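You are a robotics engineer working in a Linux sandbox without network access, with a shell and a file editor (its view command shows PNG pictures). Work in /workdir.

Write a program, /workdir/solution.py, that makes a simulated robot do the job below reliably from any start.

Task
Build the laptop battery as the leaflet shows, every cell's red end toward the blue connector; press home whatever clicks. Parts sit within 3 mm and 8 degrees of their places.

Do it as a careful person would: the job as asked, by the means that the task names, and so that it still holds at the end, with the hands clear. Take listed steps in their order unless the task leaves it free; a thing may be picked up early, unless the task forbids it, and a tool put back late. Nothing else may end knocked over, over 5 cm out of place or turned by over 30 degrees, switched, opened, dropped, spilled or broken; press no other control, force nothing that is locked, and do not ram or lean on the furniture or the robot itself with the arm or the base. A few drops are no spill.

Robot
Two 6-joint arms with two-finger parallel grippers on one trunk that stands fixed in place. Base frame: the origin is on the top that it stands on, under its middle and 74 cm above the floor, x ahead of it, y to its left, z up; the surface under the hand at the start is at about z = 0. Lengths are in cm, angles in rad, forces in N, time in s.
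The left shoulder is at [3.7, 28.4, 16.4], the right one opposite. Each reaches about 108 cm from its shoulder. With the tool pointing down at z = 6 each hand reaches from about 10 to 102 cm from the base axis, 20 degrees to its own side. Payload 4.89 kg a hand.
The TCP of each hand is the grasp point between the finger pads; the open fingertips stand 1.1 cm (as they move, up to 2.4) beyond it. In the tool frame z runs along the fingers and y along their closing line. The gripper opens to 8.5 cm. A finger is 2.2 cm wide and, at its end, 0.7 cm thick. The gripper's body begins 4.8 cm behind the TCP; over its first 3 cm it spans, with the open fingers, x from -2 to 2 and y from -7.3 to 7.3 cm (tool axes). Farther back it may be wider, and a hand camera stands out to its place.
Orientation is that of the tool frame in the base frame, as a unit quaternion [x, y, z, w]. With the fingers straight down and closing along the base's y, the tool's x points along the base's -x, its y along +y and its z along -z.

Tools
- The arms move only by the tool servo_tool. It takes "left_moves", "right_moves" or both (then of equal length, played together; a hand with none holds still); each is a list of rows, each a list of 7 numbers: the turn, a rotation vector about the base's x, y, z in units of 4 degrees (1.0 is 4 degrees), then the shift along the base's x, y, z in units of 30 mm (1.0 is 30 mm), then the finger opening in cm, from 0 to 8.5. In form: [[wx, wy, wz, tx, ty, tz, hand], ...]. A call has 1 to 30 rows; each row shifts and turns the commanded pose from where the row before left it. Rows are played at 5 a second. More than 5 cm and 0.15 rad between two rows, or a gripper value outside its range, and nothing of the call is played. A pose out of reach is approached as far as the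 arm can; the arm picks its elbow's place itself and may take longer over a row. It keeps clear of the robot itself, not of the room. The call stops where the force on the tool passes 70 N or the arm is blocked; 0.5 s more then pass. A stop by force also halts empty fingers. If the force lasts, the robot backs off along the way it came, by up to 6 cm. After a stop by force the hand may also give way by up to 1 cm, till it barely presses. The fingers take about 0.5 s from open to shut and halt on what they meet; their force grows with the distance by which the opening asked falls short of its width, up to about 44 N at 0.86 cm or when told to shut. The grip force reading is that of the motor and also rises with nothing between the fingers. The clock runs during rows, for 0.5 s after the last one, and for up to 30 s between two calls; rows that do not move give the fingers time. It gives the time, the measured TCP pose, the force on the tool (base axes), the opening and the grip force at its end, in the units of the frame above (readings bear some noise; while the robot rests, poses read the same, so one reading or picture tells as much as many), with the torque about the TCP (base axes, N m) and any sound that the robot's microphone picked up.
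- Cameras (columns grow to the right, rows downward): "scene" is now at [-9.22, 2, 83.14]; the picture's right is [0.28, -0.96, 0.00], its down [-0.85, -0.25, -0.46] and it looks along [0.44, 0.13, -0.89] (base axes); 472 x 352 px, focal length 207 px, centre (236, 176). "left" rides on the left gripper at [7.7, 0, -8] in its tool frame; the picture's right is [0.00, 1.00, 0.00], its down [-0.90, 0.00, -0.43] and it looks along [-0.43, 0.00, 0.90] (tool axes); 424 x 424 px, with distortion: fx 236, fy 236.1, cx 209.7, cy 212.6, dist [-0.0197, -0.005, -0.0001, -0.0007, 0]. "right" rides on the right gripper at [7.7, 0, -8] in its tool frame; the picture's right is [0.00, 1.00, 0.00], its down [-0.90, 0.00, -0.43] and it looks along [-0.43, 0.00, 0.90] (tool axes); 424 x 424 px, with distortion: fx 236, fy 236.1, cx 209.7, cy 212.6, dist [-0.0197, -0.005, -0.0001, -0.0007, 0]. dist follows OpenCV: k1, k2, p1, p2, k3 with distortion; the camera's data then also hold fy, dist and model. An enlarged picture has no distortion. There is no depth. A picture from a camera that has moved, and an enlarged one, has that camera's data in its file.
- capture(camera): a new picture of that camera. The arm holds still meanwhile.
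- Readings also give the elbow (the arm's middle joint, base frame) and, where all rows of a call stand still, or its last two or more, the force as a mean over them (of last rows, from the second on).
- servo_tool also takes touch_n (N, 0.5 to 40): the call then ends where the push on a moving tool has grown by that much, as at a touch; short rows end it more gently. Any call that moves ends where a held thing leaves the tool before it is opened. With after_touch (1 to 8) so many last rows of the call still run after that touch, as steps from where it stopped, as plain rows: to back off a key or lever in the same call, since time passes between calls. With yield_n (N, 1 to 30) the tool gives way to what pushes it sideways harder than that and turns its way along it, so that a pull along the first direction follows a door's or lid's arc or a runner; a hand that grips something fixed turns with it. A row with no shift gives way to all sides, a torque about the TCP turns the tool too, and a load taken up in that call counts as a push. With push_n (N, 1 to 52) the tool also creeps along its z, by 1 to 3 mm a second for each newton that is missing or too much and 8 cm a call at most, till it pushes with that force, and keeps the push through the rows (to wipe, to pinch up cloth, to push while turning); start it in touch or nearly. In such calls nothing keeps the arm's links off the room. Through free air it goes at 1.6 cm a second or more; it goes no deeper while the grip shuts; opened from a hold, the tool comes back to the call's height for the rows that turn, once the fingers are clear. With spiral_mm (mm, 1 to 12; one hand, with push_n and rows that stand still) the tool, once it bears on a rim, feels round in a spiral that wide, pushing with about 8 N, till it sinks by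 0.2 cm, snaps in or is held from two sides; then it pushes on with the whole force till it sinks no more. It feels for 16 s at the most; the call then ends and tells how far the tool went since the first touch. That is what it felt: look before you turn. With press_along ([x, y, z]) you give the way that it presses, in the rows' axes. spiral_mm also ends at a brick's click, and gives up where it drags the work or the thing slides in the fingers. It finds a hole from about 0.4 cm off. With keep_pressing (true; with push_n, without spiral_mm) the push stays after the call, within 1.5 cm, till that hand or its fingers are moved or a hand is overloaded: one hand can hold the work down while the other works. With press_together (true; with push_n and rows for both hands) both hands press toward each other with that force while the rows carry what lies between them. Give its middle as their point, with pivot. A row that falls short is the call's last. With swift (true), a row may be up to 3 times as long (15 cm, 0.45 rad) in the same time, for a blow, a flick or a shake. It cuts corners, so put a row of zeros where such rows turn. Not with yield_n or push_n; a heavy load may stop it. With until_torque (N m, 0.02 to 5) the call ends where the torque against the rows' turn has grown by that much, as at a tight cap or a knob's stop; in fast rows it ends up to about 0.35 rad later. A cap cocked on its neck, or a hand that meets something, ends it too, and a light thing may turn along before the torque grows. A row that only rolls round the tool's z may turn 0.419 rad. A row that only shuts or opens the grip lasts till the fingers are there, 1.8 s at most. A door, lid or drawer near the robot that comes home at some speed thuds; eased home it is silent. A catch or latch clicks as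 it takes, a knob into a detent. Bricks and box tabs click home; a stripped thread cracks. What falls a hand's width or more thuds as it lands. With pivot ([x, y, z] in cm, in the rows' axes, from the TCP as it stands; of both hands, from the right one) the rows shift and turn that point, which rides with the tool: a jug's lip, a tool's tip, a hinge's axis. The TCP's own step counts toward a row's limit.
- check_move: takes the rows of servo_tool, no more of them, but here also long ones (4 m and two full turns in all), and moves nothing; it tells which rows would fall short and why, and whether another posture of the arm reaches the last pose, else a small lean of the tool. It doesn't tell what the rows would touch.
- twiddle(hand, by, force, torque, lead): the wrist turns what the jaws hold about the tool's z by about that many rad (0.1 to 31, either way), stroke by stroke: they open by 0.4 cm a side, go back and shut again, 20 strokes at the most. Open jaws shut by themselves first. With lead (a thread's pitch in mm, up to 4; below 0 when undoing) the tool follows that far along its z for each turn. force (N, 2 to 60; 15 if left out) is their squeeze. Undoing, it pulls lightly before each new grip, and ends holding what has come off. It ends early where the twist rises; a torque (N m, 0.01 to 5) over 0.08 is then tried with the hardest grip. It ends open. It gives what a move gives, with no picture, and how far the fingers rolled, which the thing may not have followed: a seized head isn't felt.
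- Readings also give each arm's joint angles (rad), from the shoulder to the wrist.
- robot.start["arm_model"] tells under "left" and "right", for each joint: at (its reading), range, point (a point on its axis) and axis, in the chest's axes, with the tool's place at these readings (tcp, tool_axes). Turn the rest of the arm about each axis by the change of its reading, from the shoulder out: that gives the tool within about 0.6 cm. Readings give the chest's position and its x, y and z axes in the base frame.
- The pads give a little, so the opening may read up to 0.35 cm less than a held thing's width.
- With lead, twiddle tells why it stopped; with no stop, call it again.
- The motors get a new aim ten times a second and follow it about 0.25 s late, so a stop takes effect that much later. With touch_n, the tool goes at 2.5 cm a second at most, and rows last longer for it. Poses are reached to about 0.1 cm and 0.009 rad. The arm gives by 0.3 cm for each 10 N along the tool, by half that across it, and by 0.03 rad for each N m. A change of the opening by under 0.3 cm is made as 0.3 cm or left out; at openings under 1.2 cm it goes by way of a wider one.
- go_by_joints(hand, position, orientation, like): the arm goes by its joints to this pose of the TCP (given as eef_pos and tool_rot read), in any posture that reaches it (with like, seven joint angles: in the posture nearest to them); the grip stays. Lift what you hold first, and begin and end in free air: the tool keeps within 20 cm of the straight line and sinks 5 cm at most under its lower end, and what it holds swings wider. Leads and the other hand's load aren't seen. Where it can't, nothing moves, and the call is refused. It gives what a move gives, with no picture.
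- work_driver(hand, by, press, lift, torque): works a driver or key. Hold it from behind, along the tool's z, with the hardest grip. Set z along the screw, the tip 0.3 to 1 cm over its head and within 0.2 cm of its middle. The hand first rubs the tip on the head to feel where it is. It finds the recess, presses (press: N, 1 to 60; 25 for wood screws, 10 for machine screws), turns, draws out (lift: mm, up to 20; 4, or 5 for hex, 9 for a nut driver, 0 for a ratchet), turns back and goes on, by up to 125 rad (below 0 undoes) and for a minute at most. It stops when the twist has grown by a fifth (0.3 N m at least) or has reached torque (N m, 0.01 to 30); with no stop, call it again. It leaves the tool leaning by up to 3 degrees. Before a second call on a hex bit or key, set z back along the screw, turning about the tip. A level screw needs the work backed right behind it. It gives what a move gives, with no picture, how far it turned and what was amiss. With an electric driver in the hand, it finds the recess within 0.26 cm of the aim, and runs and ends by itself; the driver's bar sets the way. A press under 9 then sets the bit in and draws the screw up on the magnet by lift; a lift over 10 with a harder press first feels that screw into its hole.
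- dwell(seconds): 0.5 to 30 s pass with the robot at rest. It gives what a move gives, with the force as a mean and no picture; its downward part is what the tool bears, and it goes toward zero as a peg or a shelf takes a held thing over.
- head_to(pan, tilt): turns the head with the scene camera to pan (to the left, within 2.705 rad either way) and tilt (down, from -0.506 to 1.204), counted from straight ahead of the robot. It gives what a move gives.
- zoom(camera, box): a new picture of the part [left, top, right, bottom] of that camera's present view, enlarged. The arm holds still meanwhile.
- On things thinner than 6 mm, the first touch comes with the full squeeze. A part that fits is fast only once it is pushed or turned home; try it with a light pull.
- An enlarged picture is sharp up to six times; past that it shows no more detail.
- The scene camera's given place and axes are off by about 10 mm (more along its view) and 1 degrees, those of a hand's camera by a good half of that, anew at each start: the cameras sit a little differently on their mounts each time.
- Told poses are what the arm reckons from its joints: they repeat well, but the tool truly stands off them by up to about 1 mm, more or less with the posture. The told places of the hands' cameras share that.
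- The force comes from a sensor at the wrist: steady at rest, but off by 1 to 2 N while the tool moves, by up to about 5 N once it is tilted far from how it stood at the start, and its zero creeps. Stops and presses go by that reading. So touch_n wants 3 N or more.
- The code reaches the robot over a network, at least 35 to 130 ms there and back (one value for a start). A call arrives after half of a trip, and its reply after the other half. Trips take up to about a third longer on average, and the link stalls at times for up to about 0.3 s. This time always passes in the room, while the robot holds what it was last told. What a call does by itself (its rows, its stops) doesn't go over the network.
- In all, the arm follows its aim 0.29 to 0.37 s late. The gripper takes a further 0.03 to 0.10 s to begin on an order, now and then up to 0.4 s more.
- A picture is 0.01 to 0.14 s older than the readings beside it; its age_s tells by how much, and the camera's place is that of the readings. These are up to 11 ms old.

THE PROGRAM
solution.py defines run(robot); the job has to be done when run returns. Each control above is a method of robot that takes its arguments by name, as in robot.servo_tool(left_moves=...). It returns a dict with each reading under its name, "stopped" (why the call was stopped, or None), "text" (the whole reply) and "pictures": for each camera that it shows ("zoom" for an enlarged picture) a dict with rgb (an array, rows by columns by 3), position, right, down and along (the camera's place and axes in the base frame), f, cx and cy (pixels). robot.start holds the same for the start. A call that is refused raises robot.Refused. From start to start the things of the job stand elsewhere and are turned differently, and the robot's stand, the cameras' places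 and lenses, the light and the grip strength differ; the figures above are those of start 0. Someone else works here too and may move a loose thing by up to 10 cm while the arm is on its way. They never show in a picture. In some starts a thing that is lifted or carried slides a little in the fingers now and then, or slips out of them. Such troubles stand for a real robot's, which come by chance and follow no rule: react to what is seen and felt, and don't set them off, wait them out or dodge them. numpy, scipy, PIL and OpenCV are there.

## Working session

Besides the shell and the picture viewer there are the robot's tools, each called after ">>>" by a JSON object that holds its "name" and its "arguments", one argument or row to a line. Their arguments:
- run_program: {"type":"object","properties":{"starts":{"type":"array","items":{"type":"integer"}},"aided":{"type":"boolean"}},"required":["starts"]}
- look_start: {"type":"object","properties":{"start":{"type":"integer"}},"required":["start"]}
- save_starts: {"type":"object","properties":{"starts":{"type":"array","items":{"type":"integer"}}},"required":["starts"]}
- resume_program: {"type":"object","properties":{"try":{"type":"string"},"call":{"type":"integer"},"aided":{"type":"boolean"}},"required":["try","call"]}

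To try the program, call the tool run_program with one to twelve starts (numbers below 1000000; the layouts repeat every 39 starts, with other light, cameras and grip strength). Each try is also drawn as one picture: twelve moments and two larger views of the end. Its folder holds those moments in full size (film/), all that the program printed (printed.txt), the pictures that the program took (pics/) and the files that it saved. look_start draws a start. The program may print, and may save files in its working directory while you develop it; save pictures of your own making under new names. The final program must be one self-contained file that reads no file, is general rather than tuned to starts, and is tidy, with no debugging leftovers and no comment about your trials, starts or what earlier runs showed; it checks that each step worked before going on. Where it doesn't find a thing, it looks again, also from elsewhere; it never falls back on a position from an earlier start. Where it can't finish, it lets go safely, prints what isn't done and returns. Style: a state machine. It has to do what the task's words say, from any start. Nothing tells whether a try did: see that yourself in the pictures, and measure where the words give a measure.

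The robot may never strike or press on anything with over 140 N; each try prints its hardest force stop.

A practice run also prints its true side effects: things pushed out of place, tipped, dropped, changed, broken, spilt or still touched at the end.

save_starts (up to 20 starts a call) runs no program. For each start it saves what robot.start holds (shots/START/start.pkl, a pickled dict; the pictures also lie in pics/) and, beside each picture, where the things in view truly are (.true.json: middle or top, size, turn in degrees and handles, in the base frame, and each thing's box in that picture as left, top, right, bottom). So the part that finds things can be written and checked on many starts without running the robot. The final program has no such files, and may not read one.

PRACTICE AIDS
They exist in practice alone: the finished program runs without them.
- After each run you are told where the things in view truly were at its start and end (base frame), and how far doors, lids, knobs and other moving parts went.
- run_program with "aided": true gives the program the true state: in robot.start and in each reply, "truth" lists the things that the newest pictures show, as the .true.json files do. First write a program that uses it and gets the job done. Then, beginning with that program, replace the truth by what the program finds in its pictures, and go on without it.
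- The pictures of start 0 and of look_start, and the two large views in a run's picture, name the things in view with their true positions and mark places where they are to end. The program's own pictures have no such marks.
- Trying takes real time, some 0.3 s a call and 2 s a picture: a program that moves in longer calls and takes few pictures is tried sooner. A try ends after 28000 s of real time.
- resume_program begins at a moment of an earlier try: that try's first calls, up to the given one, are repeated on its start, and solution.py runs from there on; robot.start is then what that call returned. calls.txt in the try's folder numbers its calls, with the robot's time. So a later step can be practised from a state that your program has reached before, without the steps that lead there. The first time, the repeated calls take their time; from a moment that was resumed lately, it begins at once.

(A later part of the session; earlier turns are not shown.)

```bash
cd /workdir; sed -n 278,582p src/g_task.py
```

```text
        else:
            touched = arm.feel(grip.tool, 5, step=0.25, fast_for=1.0)
        if touched and arm.pose.p[2] - grip.tool.p[2] > (0.4 if grip.grounded else 0.2):
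            raise Trouble("the fingers met something on the way to the %s" % kind.name)
        middle = arm.pose.local(grip.part_pose.p) * (1, 0, 1)
        if touched and grip.grounded:
            middle[2] = fingertip(grip.width) - kind.boundary(grip.part_pose.R[2])
            arm.play([arm.aim.raised(-0.06)])
        arm.set_fingers(grip.width - 0.6 if grip.purpose == "pass" else 0)
        if not arm.has(grip):
            raise Trouble("the fingers missed the %s" % kind.name)
        grip.held = Pose(middle, grip.held.R)

    def check_hold(self):
        """Sees whether the part has slid down in the fingers, or is held elsewhere than by its middle."""
        arm, grip = self.arm, self.arm.grip
        if not arm.has(grip):
            raise Trouble("the %s is no longer in the fingers" % grip.kind.name)
        views = [arm.snap(arm.part_pose.p, max(grip.kind.field, 9))]
        _, as_taken = fit(grip.kind, arm.part_pose, views, vec(0.03, 0.02, 0.03, 0.3, 1, 0.3), arm.pose.R, 0.15)
        pose, support = fit(grip.kind, arm.part_pose, views, vec(0.03, 0.02, 0.4, 0.3, 3, 0.3), arm.pose.R, 0.5)
        if support > max(0.4, as_taken + 0.12):
            grip.held = arm.pose.inverse() @ pose
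        pose = grip.kind.astray(arm.part_pose, views[0])
        if pose:
            grip.held = arm.pose.inverse() @ pose
            raise Trouble("the %s is held off its middle" % grip.kind.name)

    def let_go(self, arm, opening):
        arm.grip = None
        arm.set_fingers(opening)
        arm.move(backed_off(arm.aim, 1.0), step=0.35)
        arm.move(backed_off(arm.aim, HOVER), step=1.5)

    def put_down(self, arm, fall):
        """Lowers the held part, by fall at the most, onto what is under it and leaves it there."""
        arm.feel(arm.aim.raised(-fall), 4, fast_for=fall - 1.1)
        arm.move(arm.aim.raised(0.08))
        self.part.pose = arm.part_pose
        self.let_go(arm, arm.grip.opening)

    def clear_spots(self, grip):
        """Poses of the hand that put the held part down on a clear stretch of the board, the best first."""
        arm, bench, kind = self.arm, self.bench, grip.kind
        along = max(np.eye(3), key=lambda axis: (abs(axis @ grip.landing) < 0.75) * (axis @ kind.size))
        resting, floor, things = axes(along, -grip.landing).T, bench.floor(), self.things(arm) + self.bases
        options = []
        for (u, v), yaw in product(Bench.CLEARINGS, range(0, 360, 45)):
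            pose = bench.board @ Pose((u, v, grip.landing_height), turn(UP, yaw) @ resting)
            if arm.side * (pose.p[1] - bench.board.p[1]) > -14 and all(map(bench.over_board, pose(corners(kind.size + 1)))):
                tool, room = grip.tool_at(pose), min(solid.distance(pose(kind.points)).min() for solid in things)
                awkward = abs(arm.roll(tool)) / 90 + 2 * abs(np.sin(np.radians(yaw))) + 3 * (pose.cm_from(grip.part_pose) < 3)
                if room > 0.8:
                    options.append((pose.cm_from(arm.pose) / 25 + awkward - min(room, 4), tool))
        return [tool for _, tool in sorted(options, key=lambda option: option[0])
                if arm.clearance(tool, grip.opening, things) > 0.6 and arm.clearance(tool.raised(0.3), grip.width, floor) > 0.1]

    def workable(self, tool):
        """Whether the held part, put down from this pose, leaves room for a grip that gets on with it."""
        kind, pose = self.part.kind, laid_flat(tool @ self.arm.grip.held)
        return self.any_room(chain(kind.fitting_grips(pose, self.place), kind.righting_grips(pose)))

    def is_free(self, tool, stops):
        """Carries the held part to over a spot, and looks whether something has come to lie there meanwhile."""
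        arm = self.arm
        arm.move(*stops, step=2.5)
        view = arm.snap(tool(arm.grip.held.p), 14)
        view.hide([self.part.kind.solid(arm.part_pose)], 0.4)
        self.bench.take_in(view)
        return arm.clearance(tool, arm.grip.opening, self.things(arm), arm.load) > 0.4

    def note_fall(self, pose):
        """Expects the part, which has left the fingers at pose, to lie below that."""
        bench, part = self.bench, self.part
        rest = bench.top + 0.6 if bench.over_shell(pose.p) else bench.ground(pose.p)
        part.pose = pose.raised(min(0, rest + min(part.kind.size) / 2 - pose.p[2]))
        part.proven = part.pressed = part.inverted = False
        bench.sighted = bench.sighted and not bench.over_shell(pose.p, 5)

    # fitting

    def feel_in(self, seat):
        """Lowers the part at and round its seat, going on from wherever it got lower, till it sinks in; False if never."""
        arm, bench, kind = self.arm, self.bench, self.place.kind
        battery, opening = bench.battery(), arm.grip.width + kind.release
        drop = next(d for d in np.arange(0, 1.3, 0.05) if d > 1.1 or arm.clearance(arm.grip.tool_at(seat.raised(d)), opening, battery) > -0.03)
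        drop = drop if drop > 0.18 and not kind.snaps else -0.1 - 0.04 * kind.gentle

        def gap_at(spot):
            along, across, around = spot * kind.steps
            goal = arm.grip.tool_at(seat.shifted(bench.shell.R @ vec(along, across, 0)) @ spin(UP, around))
            over = goal.raised(kind.entry + 0.1)
            arm.move(arm.aim.raised(np.clip(over.p[2] - arm.aim.p[2], 0, 0.5)), over, step=0.7)
            arm.settle()
            if arm.feel(goal.raised(drop), kind.gentle):
                arm.play([arm.aim.raised(0.03)])
            return arm.pose.p[2] - goal.p[2]

        nudges = sorted(product(range(-3, 4), range(-3, 4), (0, 1, -1)), key=lambda n: np.linalg.norm(n * vec(1.1, 1, 1.9)))
        gaps, centre = {}, (0, 0, 0)
        while len(gaps) < 23:
            spot = next(spot for spot in (tuple(np.add(centre, nudge)) for nudge in nudges) if spot not in gaps)
            gaps[spot] = gap_at(spot)
            if self.snapped or gaps[spot] < max(kind.caught, drop + 0.15):
                return True
            if gaps[spot] < gaps[centre] - 0.12:
                centre = spot
        lowest = min(gaps, key=gaps.get)
        sunk = kind.snaps and gaps[lowest] < min(np.median(list(gaps.values())) - 0.15, kind.caught + 0.3)
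        return sunk and gap_at(lowest) < gaps[lowest] + 0.08

    @property
    def snapped(self):
        """Whether a catch has been heard to take for the place that is being filled."""
        return self.place.kind.snaps and self.left.snaps + self.right.snaps > self.place.snaps_before

    def tips_on(self, x):
        """The hand that stands with its shut fingertips on the part's top, x along from its middle."""
        pose, kind = self.part.pose, self.part.kind
        return handy(self.arm, shut_tips(pose((x, 0, kind.size[2] / 2)), pose.R @ np.cross(kind.closing, UP)))

    @staticmethod
    def height_under(arm, tips):
        """How much higher than expected the shut fingertips meet what is under them."""
        arm.feel(tips.raised(-0.7), 5, fast_for=arm.aim.p[2] - tips.p[2] - 0.8)
        return arm.pose.p[2] - tips.p[2]


class Assembly(Crew):
    """The state machine.  Each state is a method that returns the name of the next state."""

    TRIES, SETBACKS = 24, 80
    CALIBRATION_VIEWS = ((90, 36, 24, 18, 0), (90, -8, 19, 12, 0), (0, 4, 22, 12, -8), (0, 2, 32, 12, 0), (0, 4, 22, 12, 8),
                         (-90, -8, 19, 12, 0), (-90, 36, 24, 18, 0))

    def __init__(self, robot):
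        super().__init__(robot)
        self.troubles = (Trouble, robot.Refused, ArithmeticError, ValueError, RuntimeError, cv2.error)
        self.setbacks = 0
        self.grip = None        # the grip that is planned
        self.lost = None        # where a part was last expected in vain
        self.heights = []       # how much too high the part that was put in last stands, at each point felt
        self.lean = 0.0         # of the plate that was inspected last, toward the connector

    def run(self):
        state = "survey"
        while state != "end":
            try:
                state = getattr(self, state)()
            except self.troubles as trouble:
                print("%s: %s" % (state, trouble))
                self.setbacks += 1
                state = "end" if self.setbacks > self.SETBACKS + 4 else "leave" if self.setbacks > self.SETBACKS else "recover"
        missing = [str(place) for place in (self.bench.places if self.bench else leaflet_steps()) if not place.filled]
        print("Not done: " + "; ".join(missing) if missing else "The battery is built.")

    # getting to know the bench

    def survey(self):
        """Finds the lower shell by the red plus signs on its floor."""
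        for middle in (10, -5, 25):
            for arm in self.arms:
                arm.move(arm.aim.raised(max(0, 38 - arm.aim.p[2])), self.post(arm, middle))
            for arm, view in [(arm, arm.snap()) for arm in self.arms]:
                dark = view.blobs(view.value < 0.4 * np.percentile(view.value, 85), 1.8)
                for spot in sorted((m for m, area, _ in dark if 50 < area < 400 and 12 < m[0] < 58), key=lambda m: m[0]):
                    shell = find_crosses(arm.snap(spot, 31), 1.0 + FLOOR)[0]
                    if shell is not None:
                        self.bench = Bench(shell, self.bases)
                        return "calibrate"
        print("The lower shell is nowhere to be seen.")
        return "leave"

    def calibrate(self):
        """Finds how each camera sits on its hand, from the plus signs seen from several ways, and makes the arms agree."""
        bench = self.bench
        near = bearing(-bench.shell.R[:, 1])
        for arm in self.arms:
            if arm.calibrated:
                continue
            self.make_way(arm, bench.shell.p)
            target, sightings, solids = bench.shell(CROSSES.mean(axis=0) - X), [], self.solids(arm)
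            for swing, zenith, distance, off, aside in self.CALIBRATION_VIEWS:
                goal = viewpoint(target + aside * bench.shell.R[:, 0], distance, zenith, near + swing, off)
                stops = arm.clearance(goal, OPEN, solids) > 0.8 and arm.route(goal, solids)
                if stops:
                    arm.move(*stops, opening=OPEN)
                    view = arm.snap(target, 22)
                    sightings.append((view, find_crosses(view, bench.top + FLOOR, bench.shell)[1]))
            if sum(len(crosses) >= 4 for _, crosses in sightings) < 4:
                raise Trouble("too few views of the plus signs")
            shell, error = solve_mount(arm, sightings, bench.shell)
            if error > 0.06:
                arm.mount = Pose((0, 0, 0))
                raise Trouble("the views of the plus signs disagree")
            if self.other(arm).calibrated:
                arm.offset = bench.shell.p - shell.p
                arm.snap()
            else:
                bench.board = bench.shell = shell
            arm.calibrated = True
        return "take_stock"

    def take_stock(self):
        """Finds the leaflet, which the arms must not touch, and the loose parts."""
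        bench, arm = self.bench, self.right
        self.make_way(arm, bench.shell.p)
        for height, stations in ((27, (-8, 7)), (32, (0, 14)), (32, (-14, 0))):
            views = []
            for u in stations:
                self.go(arm, Pose(bench.board((u, 1, height)), turn(UP, bearing(bench.board.R[:, 1])) @ turn(Y, -8) @ DOWN))
                views.append(arm.snap())
                bench.take_in(arm.snap(bench.board((23, -3, 1)), 19))
            leaflet = find_leaflet(*views, leaflet_pose(bench.board((2, 17, -1)), bearing(bench.board.R[:, 0])))
            if leaflet is not None:
                bench.leaflet, bench.leaflet_width = leaflet, LEAFLET_SIZE[0] + 1
                break
        self.to_post(arm)
        for arm, u in product((self.right, self.left), (10, 37)):
            bench.take_in(arm.snap(bench.board((-arm.side * u, 3, 0)), 44))
        return "sound"

    def sound(self):
        """Touches the board beside the shell with each hand, to learn how high its fingertips really stand."""
        bench = self.bench
        for arm in self.arms:
            self.make_way(arm, bench.shell.p)
            for u, v in ((9, -LANE), (-9, -LANE), (0, -LANE), (0, LANE)):
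                tips = handy(arm, shut_tips(bench.board((u, v, 0)), bench.board.R[:, 0]))
                if arm.clearance(tips, 0, self.things(arm)) > 0.5:
                    self.go(arm, tips.raised(3), 0)
                    height = self.height_under(arm, tips)
                    arm.move(tips.raised(3), step=1.0)
                    if abs(height) < 0.45:
                        arm.trim(-height * UP)
                        break
        return "choose"

    def search(self):
        """Looks round where a part was lost, then all over the bench from several places, till none of its kind is missing."""
        bench, kind = self.bench, self.place.kind
        for view in self.searching_views():
            bench.take_in(view)
            if bench.wanted(kind) <= 0:
                return "choose"
        self.place.searched = True
        if bench.rejected or bench.known(kind):
            bench.rejected = []
            return "choose"
        print("A %s is nowhere to be found." % kind.name)
        return "leave"

    def searching_views(self):
        bench, (lost, self.lost) = self.bench, (self.lost, None)
        if lost is not None:
            arm = self.left if lost[1] - bench.board.p[1] > 13 else self.right
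            self.make_way(arm, lost)
            for zenith, azimuth in ((8, 180), (30, 240), (30, 120)):
                if self.look(arm, lost, 30, zenith, azimuth):
                    yield arm.snap(lost, 28)
        for (x, height), u in product(((31, 30), (22, 24), (42, 36)), (0, 18, -18, 36, -36)):
            arm, below = self.left if u < 0 else self.right, vec(x, bench.board.p[1] - u, 0)
            self.make_way(arm, below)
            stops = arm.route(Pose(below + height * UP, turn(Y, 8) @ DOWN), self.solids(arm))
            if stops:
                arm.move(*stops, opening=OPEN)
                for ahead, aside in product((-10, 12), (-10, 10)):
                    yield arm.snap(below + (ahead, aside, 0), 28)

    # getting hold of a part

    def choose(self):
        """Takes the leaflet's next open place and a part for it."""
        bench = self.bench
        place = self.place = next((place for place in bench.places if not place.filled), None)
        if place is None:
            return "leave"
        if place.upright:
            return "inspect"
        if place.tries == 0:
            place.snaps_before = self.left.snaps + self.right.snaps
        place.tries += 1
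        if place.tries > self.TRIES:
            print("The %s could not be put in." % place)
            return "leave"
        parts = bench.known(place.kind)
        if bench.wanted(place.kind) > 0 and not (place.searched and parts):
            return "search"
        self.part = min(parts, key=lambda part: (part.failures, not bench.over_shell(part.pose.p, 3), part.pose.cm_from(bench.shell)))
        return "examine"

    def examine(self):
        """Measures the part from close by, and chooses the hand and the grip."""
        bench, part, kind = self.bench, self.part, self.part.kind
        on_left = part.pose.p[1] - bench.board.p[1] > (-14 if kind is CELL else 14)
        for self.arm in self.arms if on_left else self.arms[::-1]:
            if np.linalg.norm((part.pose.p - self.arm.base)[:2]) > 92:
                continue
            if not (kind is COVER and bench.over_shell(part.pose.p, 4)):
                self.sight_shell(self.arm)
            self.make_way(self.arm, part.pose.p)
            views = self.look_closely()
            if not views:
                continue
            pose, support = kind.recognise(part, views, bench)
```

```bash
cd /workdir; ls runs/049_start176; tail -120 runs/049_start176/trace.txt | cut -c1-220
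```

```text
calls.txt
film
film.png
log.pkl
pics
printed.txt
solution.py
trace.txt
   feel (4,) free left [0.05 0.03 0.  ] F [0.4 0.8 0.2] w 1.79  in shell [-0.03  0.05  1.  ]
[press] t=555 call=427 
   feel (5,) touch left [0.09 0.04 0.71] F [0.5 1.8 1.8] w 0.0 
   heights [0.01] snapped False
[check] t=561 call=431 
[examine] t=561 call=431 cell [ 5.97 -1.35]
   shell v92 [29.81  5.46  1.04] y-90.05 d[ 0. -0.] [29.8, 5.5, 2.2]
   recognise cell v[94, 95] #313 sup 0.89 [23.21 36.57  2.03] y-119.1 t3.7 R2[0.07 0.   1.  ] T[23.2, 36.7, 2.0] y-119 t3
   take_in v94 {}
   plan left fit cost 2.1 open 2.90 roll 39 z[-0.34 -0.08 -0.94] 1.5s
[pick] t=574 call=444 
   #315 cell v[96] sup 0.78 [23.19 36.61  2.03] y-118.6 t3.7 d[-0.02  0.04 -0.  ] w[-0.   0.   0.5] T[23.2, 36.7, 2.0] y-119 t3
   take w 1.82 (1.80) F [-0.9  0.5  0.8]
[insert] t=589 call=453 
   #323 cell v[97] sup 0.54 [28.36 -0.49  5.42] y-90.3 t0.7 d[-0.02  0.01 -0.02] w[-0.   0.8  0.1] T[28.4, -0.4, 5.5] y-91 t14
   #324 cell v[97] sup 0.55 [28.37 -0.43  5.94] y-90.5 t8.7 d[ 0.01  0.   -0.54] w[-0.  -8.6  0.2] T[28.4, -0.4, 5.5] y-91 t14
   HOLD cell truth-expected (tool axes) [-0.07 -0.02 -0.09] tilt 14; taken [0.02 0.02 0.02]
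   feel (4,) free left [-0.07  0.03 -0.05] F [-0.5  1.2 -0.1] w 1.82  in shell [-0.03 -0.08  1.  ]
[press] t=612 call=469 
   feel (5,) touch left [0.06 0.01 0.67] F [-0.3  1.2  1.5] w 0.0 
   heights [-0.03] snapped False
[check] t=618 call=473 
[inspect] t=618 call=473 
   shell v98 [29.79  5.48  1.04] y-90.12 d[-0.02 -0.02] [29.8, 5.5, 2.2]
   standing act plate v[100] #341 sup 0.76 [29.55 -4.    2.16] y-90.0 t1.6 R2[ 0.03 -0.    1.  ] T[29.6, -4.0, 2.1] y-90 t0
[examine] t=632 call=486 thermal fuse [10.88 -1.59]
   recognise rmal fuse v[101, 102, 103] #352 sup 0.88 [ 42.51 -32.85   0.38] y151.0 t90.0 R2[-0. -1.  0.] T[42.6, -32.8, 0.4] y-28 t90
   take_in v101 {}
   plan right roll cost 5.0 open 2.10 roll -89 z[ 0.23  0.41 -0.88] 1.2s
[pick] t=641 call=496 
   #353 rmal fuse v[104] sup 0.90 [ 42.49 -32.87   0.38] y151.3 t90.0 d[-0.02 -0.02 -0.  ] w[-0.   0.   0.3] T[42.6, -32.8, 0.4] y-28 t90
   take w 1.22 (1.20) F [-1.1 -1.9 -0.7]
[set_aside] t=658 call=505 
   spots 14 failures 0
   take_in v105 {' fuse': -2, 'board': -2}
   NEW v105 thermal fuse [ 43.41 -28.08   0.39] T[40.3, -23.5, 4.8] y-135 t12
   NEW v105 thermal fuse [-49.81  21.57  19.  ] T[40.3, -23.5, 4.8] y-135 t12
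   NEW v105 protection board [27.68 21.67  1.99] T[21.8, 5.5, 2.0] y-90 t0
   NEW v105 protection board [ 5.68 34.93  0.99] T[21.8, 5.5, 2.0] y-90 t0
   feel (4,) touch left [-0.03  0.01  0.43] F [0.2 0.3 2.2] w 1.22 
[examine] t=680 call=516 thermal fuse [10.88 -1.59]
   recognise rmal fuse v[106, 107, 108] #368 sup 0.83 [ 40.36 -23.64   1.75] y44.5 t0.0 R2[ 0. -0.  1.] T[40.4, -23.6, 1.7] y-135 t0
   take_in v106 {' fuse': -2, 'board': -2}
   plan right fit cost 0.3 open 1.60 roll 36 z[ 0. -0. -1.] 1.2s
[pick] t=695 call=530 
   #369 rmal fuse v[109] sup 0.97 [ 40.34 -23.64   1.75] y44.0 t0.0 d[-0.02 -0.   -0.  ] w[-0.  -0.  -0.5] T[40.4, -23.6, 1.7] y-135 t0
   take w 0.70 (0.70) F [-0.2 -0.6  0.1]
[insert] t=706 call=537 
   !! stopped in row 7 (right hand): the held thing left the tool; the commanded pose is now the measured one t=708.1 [ 35.88 -12.67   7.76]
insert: the part slipped out of the fingers
[recover] t=708 call=539 
   feel (20,) free left [ 0.01 -0.04  0.01] F [ 0.3 -1.2 -0.8] w 0.61 
[examine] t=713 call=542 thermal fuse [10.88 -1.59]
   shell v110 [29.78  5.46  1.04] y-90.19 d[ 0.02 -0.01] [29.8, 5.5, 2.2]
   recognise rmal fuse v[112, 113, 114] #374 sup 0.00 [ 35.92 -12.34   1.39] y81.9 t0.2 R2[-0.  0.  1.] T[37.0, -16.6, 1.4] y-113 t90
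The thermal fuse is not where it was expected.
[examine] t=727 call=557 thermal fuse [10.88 -1.59]
   recognise rmal fuse v[115, 116, 117] #377 sup 0.00 [ 43.42 -28.08   0.74] y56.4 t0.0 R2[ 0. -0.  1.] T[37.0, -16.6, 1.4] y-113 t90
The thermal fuse is not where it was expected.
[examine] t=735 call=566 thermal fuse [10.88 -1.59]
[clear_way] t=741 call=570 
[examine] t=741 call=570 thermal fuse [10.88 -1.59]
[clear_way] t=746 call=574 
[examine] t=746 call=574 thermal fuse [10.88 -1.59]
[clear_way] t=751 call=578 
[examine] t=751 call=578 thermal fuse [10.88 -1.59]
[clear_way] t=757 call=582 
[examine] t=757 call=582 thermal fuse [10.88 -1.59]
[clear_way] t=762 call=586 
[examine] t=762 call=586 thermal fuse [10.88 -1.59]
[clear_way] t=767 call=590 
[examine] t=767 call=590 thermal fuse [10.88 -1.59]
[clear_way] t=775 call=596 
[examine] t=775 call=596 thermal fuse [10.88 -1.59]
[clear_way] t=780 call=600 
[examine] t=780 call=600 thermal fuse [10.88 -1.59]
[clear_way] t=786 call=604 
[examine] t=786 call=604 thermal fuse [10.88 -1.59]
[clear_way] t=792 call=609 
[examine] t=792 call=609 thermal fuse [10.88 -1.59]
[clear_way] t=797 call=613 
[examine] t=797 call=613 thermal fuse [10.88 -1.59]
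[clear_way] t=803 call=617 
[examine] t=803 call=617 thermal fuse [10.88 -1.59]
[clear_way] t=808 call=621 
[examine] t=808 call=621 thermal fuse [10.88 -1.59]
[clear_way] t=813 call=625 
[examine] t=813 call=625 thermal fuse [10.88 -1.59]
[clear_way] t=819 call=629 
[examine] t=819 call=629 thermal fuse [10.88 -1.59]
[clear_way] t=824 call=633 
[examine] t=824 call=633 thermal fuse [10.88 -1.59]
[clear_way] t=829 call=637 
[examine] t=829 call=637 thermal fuse [10.88 -1.59]
[clear_way] t=835 call=641 
[examine] t=835 call=641 thermal fuse [10.88 -1.59]
[clear_way] t=840 call=645 
[examine] t=840 call=645 thermal fuse [10.88 -1.59]
[clear_way] t=845 call=649 
[examine] t=845 call=649 thermal fuse [10.88 -1.59]
[clear_way] t=851 call=653 
[examine] t=851 call=653 thermal fuse [10.88 -1.59]
[clear_way] t=856 call=657 
[examine] t=856 call=657 thermal fuse [10.88 -1.59]
[clear_way] t=864 call=663 
[examine] t=864 call=663 thermal fuse [10.88 -1.59]
[clear_way] t=869 call=667 
The thermal fuse at (10.9, -1.6) cm from the shell's middle could not be put in.
[leave] t=869 call=667 
Not done: thermal fuse at (10.9, -1.6) cm from the shell's middle; connector at (10.9, 0.6) cm from the shell's middle; protection board at (-0.9, 2.4) cm from the shell's middle; cell clamp at (-5.8, -0.2) cm from the s
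   FINAL 0 contact plate [-0.02  0.05  0.  ] 0.0 0
   FINAL 1 contact plate [0.01 0.05 0.  ] 0.0 0
   FINAL 2 contact plate [0.06 0.05 0.  ] 0.0 0
   FINAL 3 contact plate [0.1  0.05 0.  ] 0.0 0
   FINAL 4 cell [0.05 0.05 0.  ] 0.0 0
   FINAL 5 cell [0.09 0.05 0.  ] 0.0 0
   FINAL 6 cell [0.03 0.05 0.  ] 0.0 0
   FINAL 7 cell [ 0.05 -0.05  0.  ] 0.0 0
   FINAL 8 cell [-0.12 -0.05  0.  ] 0.0 129
   FINAL 9 cell [-0.07 -0.05  0.  ] 0.0 0
```

```bash
cd /workdir; cat src/f_bench.py; cat src/c_vision.py
```

```text
# ---------------------------------------------------------------- what is known of the bench

class Bench:
    """The job board with all that stands on it and round it."""

    # The holders that stand on the job board, as (middle, size) in the shell's frame.
    HOLDERS = ([((u, -6.5, 0.4), (1.5, 1.0, 0.8)) for u in (17.5, 21.3, 25.1, 28.9)]
               + [((u, -8.0, 0.4), (0.9, 1.7, 0.8)) for u in (-4, 4)]
               + [((u, 1.7, 0.4), (1.2, 2.5, 0.8)) for u in (18.0, 23.2, 28.4)])
    # Flat stretches of the board where a part can be put down, in the same frame.
    CLEARINGS = ([(u, v) for u in (21, 25, 17.5, 29) for v in (8, 10.5)] + [(u, v) for u in (-19, -24, -29) for v in (9, 11)]
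                 + [(u, -10) for u in (11, -11, 0, 20)] + [(u, 9.5) for u in (0, 7, -7)])

    def __init__(self, shell, bases):
        self.board = self.shell = shell
        self.bases = bases      # of the arms, as wide as their feet
        self.sighted = False    # whether the shell has been measured since it was last touched
        self.places = leaflet_steps()
        self.parts, self.clutter, self.rejected = [], [], []
        self.misses = 0         # how often a part was not where it was expected
        self.leaflet = leaflet_pose(shell((2, 15.5, -1)), bearing(shell.R[:, 0]))
        self.leaflet_width = 64

    # where things are

    @property
    def top(self):
        return self.board.p[2]

    def over_board(self, p):
        return np.all(np.abs(self.board.local(p) - BOARD_MIDDLE)[:2] < BOARD_SIZE[:2] / 2)

    def over_shell(self, p, margin=0.0):
        return np.all(np.abs(self.shell.local(p))[:2] < SHELL_SIZE[:2] / 2 + margin)

    def ground(self, p):
        return self.top - (0 if self.over_board(p) else BOARD_SIZE[2])

    def settle(self, view, point, height):
        """The spot along the line of sight to point that lies height over the shell, the board or the table."""
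        on_shell, on_board, on_table = (view.at_height(view.project(point), self.top + rise + height) for rise in (1, 0, -BOARD_SIZE[2]))
        return on_shell if self.over_shell(on_shell) else on_board if self.over_board(on_board) else on_table

    def lay(self, kind, views, pose, support):
        """The pose made to rest flat on the board, the table or a holder, if the views bear that out as well."""
        flat = laid_flat(pose)
        if flat.degrees_from(pose) < (22 if kind is CLAMP else 13) and not self.over_shell(pose.p):
            for ground in (self.top, self.top - BOARD_SIZE[2], self.top + 0.8)[:3 if kind is CLAMP else 2]:
                rise = ground + kind.extent(lowest_axis(pose)) - pose.p[2]
                if abs(rise) < 0.35:
                    resting, backing = fit(LEVEL_CLAMP if kind is CLAMP else kind, flat.raised(rise), views, LEVEL, reach=0.3)
                    if backing > support - (0.25 if kind is CIRCUIT else 0.15):
                        return resting, backing
        return pose, support

    def follow(self, board):
        """Takes all that is on the job board along with it, if a jolt has moved it."""
        if board is not None and (board.cm_from(self.board) > 0.4 or board.degrees_from(self.board) > 1):
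            jolt = board @ self.board.inverse()
            for part in self.parts:
                part.pose = jolt @ part.pose if self.over_board(part.pose.p) else part.pose
            self.board = self.shell = board

    def seats(self, place):
        """The poses, alike to look at, in which a part fills the place."""
        return [self.shell @ place.seat @ spin(UP, twin) for twin in place.kind.twins]

    def place_of(self, part):
        """The open place that a part has got into, and its seat there; or (None, None)."""
        for place in self.places:
            if place.kind is part.kind and not place.filled:
                for seat in self.seats(place):
                    off = np.abs(seat.local(part.pose.p))
                    if np.all(off < (0.5, 0.35, part.kind.caught + 0.15)) and part.kind.turned_by(part.pose, seat) < 16:
                        return place, seat
        return None, None

    # what the arms keep clear of

    def floor(self):
        return [Solid(self.board @ Pose((0, 0, -6)), (300, 300, 10)), Solid(self.board @ Pose(BOARD_MIDDLE), BOARD_SIZE)]

    def leaflet_solids(self):
        sheet = vec(self.leaflet_width, LEAFLET_SIZE[1], 3)
        stand = flat_pose(self.leaflet.p, bearing(self.leaflet.R[:, 0]))
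        return [Solid(self.leaflet @ Pose((0, sheet[1] / 2, -1.5)), sheet),
                Solid(stand @ Pose((0, 10.5, 0)), (self.leaflet_width, 20, 1))]

    def fitted(self, kinds=LOOSE_KINDS, without=None):
        return [place.kind.solid(self.seats(place)[0]) for place in self.places
                if place.filled and place.kind in kinds and place is not without]

    def battery(self, without=None):
        return ([Solid(self.shell.raised(0.6), (*SHELL_SIZE[:2], 1.2))] + self.fitted(without=without)
                + [Solid(self.shell @ Pose((peg, MIDDLE_RIB, 1.2)), (0.6, 0.4, 2.5)) for peg in PEGS])

    def things(self, without=None):
        """All that stands on the floor, but for one part or one filled place."""
        brackets = [Solid(self.board @ Pose((u * 11.9, v * 2.6, 0.25)), (2.2, 2.2, 0.5)) for u, v in product((-1, 1), repeat=2)]
        holders = [Solid(self.board @ Pose(middle), size) for middle, size in self.HOLDERS]
        loose = [part.kind.solid(part.pose) for part in self.parts if part is not without]
        return MAST + self.leaflet_solids() + self.clutter + brackets + holders + self.battery(without) + loose

    def bears(self, part, pose):
        """Whether there is something for the part to lie on at that pose."""
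        body = pose(part.kind.points)
        return any(solid.distance(body).min() < 0.6 for solid in self.floor() + self.things(part))

    def hidden(self, eye, point):
        """Whether the leaflet, the mast or an arm's base stands between an eye and a point."""
        sight = np.linspace(eye, point, 60)
        return (any(solid.distance(sight).min() < 0 for solid in (self.leaflet_solids()[0], *MAST[1:]))
                or any(base.distance(sight).min() < -1.2 for base in self.bases))

    # the loose parts

    def known(self, kind):
        return [part for part in self.parts if part.kind is kind]

    def wanted(self, kind):
        """How many parts of a kind are still to be found."""
        return sum(place.kind is kind and not place.filled for place in self.places) - len(self.known(kind))

    def neighbours(self, part):
        return [other for other in self.parts if other is not part and other.kind.solid(other.pose).distance(part.pose.p)[0] < 4]

    def accounted_for(self, kind, pose, but=None):
        """Whether something seen at pose is a thing that is known already, other than the part given."""
        lookalikes = {FUSE: (PLATE, CONNECTOR), CLAMP: (COVER,)}.get(kind, ())
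        others = [part for part in self.parts if part is not but]
        known = self.fitted((kind, *lookalikes)) + [part.kind.solid(part.pose) for part in others if part.kind in lookalikes]
        near = 1.4 if but is None else min(1.4, but.pose.cm_from(pose))
        return (any(solid.distance(pose.p)[0] < 0.3 for solid in known)
                or any(solid.distance(pose.p)[0] < -0.5 for solid in self.clutter)
                or any(part.kind is kind and part.pose.cm_from(pose) < near for part in others))

    def take_in(self, view, kinds=(COVER, *LOOSE_KINDS[:-1])):
        """Adds the loose parts and the cloth that a picture shows."""
        for _, area, outline in view.blobs(view.tint("orange") > 0.5, self.top + 1):
            middle, length, width, heading = rectangle(outline)
            if area > 25 and width > 3:
                self.clutter.append(Solid(flat_pose(middle, heading), (length + 1, width + 1, 9)))
        for kind in kinds:
            if all(place.filled for place in self.places if place.kind is kind):
                continue
            for pose in kind.spot(view, self):
                plain = view.inside(view.project(pose.p), 8) and not self.hidden(view.camera.p, pose.p)
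                rejected = any(part.kind is kind and part.pose.cm_from(pose) < 1 for part in self.rejected)
                likely = self.wanted(kind) > 0 or not self.over_shell(pose.p, 1)
                if plain and likely and not rejected and not self.accounted_for(kind, pose):
                    self.parts.append(Part(kind, pose))

    def update(self, part, pose):
        """Notes where a part has been recognised, and strikes off what was only another sighting of it."""
        part.pose, part.proven = pose, True
        self.parts = [other for other in self.parts if other is part or other.kind is not part.kind or other.pose.cm_from(pose) > 1]

    def note_neighbours(self, part, views):
        """Measures what lies round a part in close views of it."""
        self.take_in(views[0], (CELL, FUSE, CONNECTOR))
        for other in self.neighbours(part):
            if other.kind in (CELL, COVER, FUSE, CONNECTOR):
                kind = other.kind
                pose, support = kind.recognise(other, views, self) if isinstance(kind, Block) else kind.measure(other.pose, views)
                other.pose = pose if support > 0.5 else other.pose

    def strike_off(self, part):
        self.parts.remove(part)
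        self.misses += 1
        if not part.proven:
            self.rejected.append(part)


# ---------------------------------------------------------------- pictures

HUES = {"red": (3, 20, 0.40), "green": (140, 42, 0.27), "gold": (43, 13, 0.48), "blue": (218, 20, 0.42),
        "orange": (24, 9, 0.60)}


def ramp(values, middle, width):
    return np.clip((values - middle) / width + 0.5, 0, 1)


class View:
    """One picture with its camera."""

    def __init__(self, picture, arm):
        self.arm = arm
        self.told = Pose(picture["position"] + arm.offset, np.column_stack([picture[k] for k in ("right", "down", "along")]))
        self.f, self.centre = picture["f"], vec(picture["cx"], picture["cy"])
        rgb = cv2.GaussianBlur(picture["rgb"].astype(np.float32) / 255, (0, 0), 0.7)
        if arm.white is None:
            arm.white = self.colour_cast(rgb)
        self.rgb = rgb / arm.white
        self.grey = self.rgb.mean(axis=2)
        self.hue, self.saturation, self.value = cv2.split(cv2.cvtColor(self.rgb, cv2.COLOR_RGB2HSV))
        self.maps, self.blind = {}, np.zeros(self.grey.shape, np.float32)
        self.hide(hand_solids(arm.pose, arm.width)[:FINGER_BOXES], 0.04)

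    @staticmethod
    def colour_cast(rgb):
        """The colour of the pale things that fill most of a wide view."""
        pixels = rgb.reshape(-1, 3)
        top = pixels.max(axis=1)
        pale = pixels[(top > np.median(top) * 0.7) & (top < 0.98) & (pixels.min(axis=1) > 0.68 * top)]
        cast = np.mean(pale / pale.mean(axis=1, keepdims=True), axis=0) if len(pale) else np.ones(3)
        return cast.astype(np.float32)

    @property
    def camera(self):
        return self.told @ self.arm.mount

    def project(self, points):
        q = self.camera.local(points)
        return self.centre + self.f * q[..., :2] / np.maximum(q[..., 2:], 0.1)

    def scale(self, point):
        """Pixels to the cm at a point."""
        return self.f / max(self.camera.local(point)[2], 0.1)

    def rays(self, pixels):
        q = (np.asarray(pixels, float) - self.centre) / self.f
        return np.concatenate([q, np.ones_like(q[..., :1])], axis=-1) @ self.camera.R.T

    def at_height(self, pixels, z):
        rays, origin = self.rays(pixels), self.camera.p
        return origin + rays * ((z - origin[2]) / np.minimum(rays[..., 2:], -0.05))

    def inside(self, pixels, margin=0):
        return np.all((pixels >= margin) & (pixels <= np.array(self.grey.shape[::-1]) - 1 - margin), axis=-1)

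    def sample(self, image, pixels):
        return map_coordinates(image, [pixels[..., 1], pixels[..., 0]], order=1, mode="nearest")

    def tint(self, name):
        """How much each pixel has the named colour or shade."""
        if name not in self.maps:
            self.maps[name] = self.make_tint(name).astype(np.float32)
        return self.maps[name]

    def make_tint(self, name):
        if name == "cell":
            return np.minimum(1, cv2.morphologyEx(self.tint("green") + self.tint("red"), cv2.MORPH_CLOSE, np.ones((5, 5))))
        if name == "circuit":
            hue = cv2.cvtColor(cv2.GaussianBlur(self.rgb, (0, 0), 1.2), cv2.COLOR_RGB2HSV)[..., 0]
            return self.tint("green") * (1 - 0.7 * ramp(hue, 153, 14))
        if name == "bright":
            return np.log(np.maximum(self.rgb.min(axis=2), 0.03)) * 2.2
        if name == "dark":
            return -np.minimum(self.value / np.percentile(self.value, 85), 1) * 1.8
        if name == "pale":
            shrink = 2 / self.scale(self.at_height(vec(212, 212), 1))
            small = cv2.resize(np.clip(self.grey * 200, 1, 255).astype(np.uint8), None, None, shrink, shrink, cv2.INTER_AREA)
            return self.grey * 200 / cv2.resize(cv2.medianBlur(small, 15), self.grey.shape[::-1]) * (self.saturation < 0.25)
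        hue, spread, least = HUES[name]
        return ramp(spread - np.abs(wrap(self.hue - hue)), 0, 8) * ramp(self.saturation, least, 0.2) * ramp(self.value, 0.1, 0.08)

    def mask(self, tint, level, operation=cv2.MORPH_OPEN, pixels=3):
        return cv2.morphologyEx((self.tint(tint) > level).astype(np.uint8), operation, np.ones((pixels, pixels))) > 0

    def covered(self, solids, margin):
        """Which pixels the solids cover."""
        mask = np.zeros(self.grey.shape, np.uint8)
        for solid in solids:
            points = solid.corners(margin)
            if self.camera.local(points)[:, 2].min() > 0.5:
                cv2.fillConvexPoly(mask, cv2.convexHull(self.project(points).round().astype(np.int32)), 1)
        return mask > 0

    def hide(self, solids, margin):
        """Marks the pixels that the solids cover as telling nothing of what is behind them."""
        self.blind[self.covered(solids, margin)] = 1

    def blobs(self, mask, z):
        """The patches of a mask as (middle, area, outline), laid on the level z."""
        count, labels, stats, middles = cv2.connectedComponentsWithStats((mask & (self.blind < 0.5)).astype(np.uint8))
        found = []
        for index in range(1, count):
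            if stats[index, cv2.CC_STAT_AREA] >= 4:
                middle, across, down = self.at_height(middles[index] + [[0, 0], [1, 0], [0, 1]], z)
                area = stats[index, cv2.CC_STAT_AREA] * np.linalg.norm(np.cross(across - middle, down - middle))
                hull = cv2.convexHull(np.argwhere(labels == index)[:, ::-1].astype(np.int32))[:, 0]
                found.append((middle, area, self.at_height(hull, z)))
        return found

    def edges(self, points, pose, tint, sign, reach):
        """Spots on the outline of a convex body, their outward normals, and where the picture has its edge."""
        pixels = self.project(pose(points))
        order = ConvexHull(pixels, qhull_options="QJ").vertices
        nexts = np.roll(order, -1)
        sides = pixels[nexts] - pixels[order]
        lengths = np.maximum(np.linalg.norm(sides, axis=1), 1e-9)
        counts = np.round(lengths / max(5, lengths.sum() / 110)).astype(int)
        counts = np.maximum(counts, (5 if len(order) <= 6 else 1) * (lengths > 2))
        index = np.repeat(np.arange(len(order)), counts)
        share = np.concatenate([np.linspace(0, 1, n + 2)[1:-1] for n in counts])[:, None]
        spots = points[order[index]] * (1 - share) + points[nexts[index]] * share
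        normals = sides[index][:, ::-1] * (1, -1) / lengths[index][:, None]
        pixels = self.project(pose(spots))
        shown = self.inside(pixels, 4) & (self.sample(self.blind, pixels) < 0.5)
        spots, normals, pixels = spots[shown], normals[shown], pixels[shown]
        if not len(spots):
            return spots, normals, pixels, np.zeros(0, bool)
        span = max(2.0, reach * self.scale(pose.p))
        band = int(np.clip(span / 2, 4, 8))
        offsets = np.arange(-int(2 * span) - band, int(2 * span) + band + 1) / 2
        sums = np.cumsum(self.sample(self.tint(tint), pixels[:, None] + offsets[:, None] * normals[:, None]), axis=1)
        steps = (2 * sums[:, band:-band] - sums[:, :-2 * band] - sums[:, 2 * band:]) / band
        steps = sign * steps if sign else np.abs(steps)
        offsets = offsets[band:-band] + 0.25
        best = np.argmax(steps * (1 - 0.35 * (offsets / span) ** 2), axis=1)
        peak = steps[np.arange(len(best)), best]
        near = np.abs(offsets - offsets[best][:, None]) <= band / 2
        weights = np.maximum(steps - 0.6 * peak[:, None], 0) * near + 1e-9 * near
        shift = (weights * offsets).sum(axis=1) / weights.sum(axis=1)
        return spots, normals, pixels + shift[:, None] * normals, peak > 0.25


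LEVEL = vec(0.5, 0.5, 0.02, 0.1, 0.1, 10)


def fit(kind, start, views, spread, frame=np.eye(3), reach=0.5):
    """Moves a model till its outline lies on the edges in the views; gives the pose and the share of the outline found.

    spread tells how far the pose may be from start: in cm along, and in degrees about, the axes of frame.
    """
    spread = np.concatenate([spread[:3], np.radians(spread[3:])])
    delta, support = np.zeros(6), 0.0

    def moved(d):
        return Pose(start.p + frame @ d[:3], Rotation.from_rotvec(frame @ d[3:]).as_matrix() @ start.R)

    for span in (reach, reach, reach / 2, max(reach / 4, 0.08), 0.07):
        pose = moved(delta)
        matches = [(view, *view.edges(points, pose, tint, sign, span))
                   for view in views for points, tint, sign in kind.outlines(view, pose)]
        matches = [m for m in matches if len(m[1])]
        if not matches:
            return start, 0.0
        found = np.concatenate([m[4] for m in matches])
        grain = np.concatenate([np.full(len(m[1]), np.hypot(0.012, 0.5 / m[0].scale(pose.p))) for m in matches])

        def misses(d):
            at = moved(d)
            return np.concatenate([((view.project(at(spots)) - edge) * normals).sum(axis=1) / view.scale(pose.p)
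                                   for view, spots, normals, edge, _ in matches])

        for _ in range(4):
            miss = misses(delta)
            slopes = np.column_stack([(misses(delta + 1e-4 * e) - miss) / 1e-4 for e in np.eye(6)])
            weight = found / (1 + (miss / np.maximum(span / 3, grain)) ** 2) / (8 * grain ** 2)
            normal = slopes.T @ (slopes * weight[:, None]) + np.diag(spread ** -2.0)
            delta = delta - np.linalg.solve(normal, slopes.T @ (weight * miss) + delta / spread ** 2)
        support = np.sum(found * np.exp(-(misses(delta) / (0.03 + 2 * grain)) ** 2)) / max(len(found), 12)
    return moved(delta), support


def outline_merit(view, plane, outline):
    """How well a line of points in the x, y plane of a pose runs along edges in a view, give or take a little shift."""
    shifts = np.array(list(product(np.arange(-10, 11) * 0.015, repeat=2)))
    channels, total = cv2.split(np.log(view.rgb + 0.03)), 0
    for a, b in zip(outline, outline[1:]):
        spots = np.linspace(a, b, round(np.linalg.norm(b - a) / 0.02))[1:-1] + shifts[:, None]
        step = 0.025 * unit(vec(b[1] - a[1], a[0] - b[0]))
        inner, outer = (view.project(plane.p + (spots + side * step) @ plane.R[:, :2].T) for side in (1, -1))
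        contrast = np.linalg.norm([view.sample(channel, inner) - view.sample(channel, outer) for channel in channels], axis=0)
        total = total + np.sqrt(contrast).sum(axis=1)
    return total.max()


def triangulate(view_a, pixels_a, view_b, pixels_b):
    """Where the rays through matched pixels meet, and by how much they miss each other."""
    a, b = view_a.rays(pixels_a), view_b.rays(pixels_b)
    gap = view_b.camera.p - view_a.camera.p
    across = np.cross(a, b)
    square = (across ** 2).sum(axis=1)
    along = (np.cross(gap, b) * across).sum(axis=1) / square
    return view_a.camera.p + a * along[:, None], np.abs(across @ gap) / np.sqrt(square)


def rectangle(outline):
    """Middle, length, width and heading of the smallest rectangle round a level outline."""
    (x, y), (a, b), heading = cv2.minAreaRect(outline[:, :2].astype(np.float32))
    return vec(x, y, outline[0, 2]), max(a, b), min(a, b), heading if a >= b else heading + 90
```

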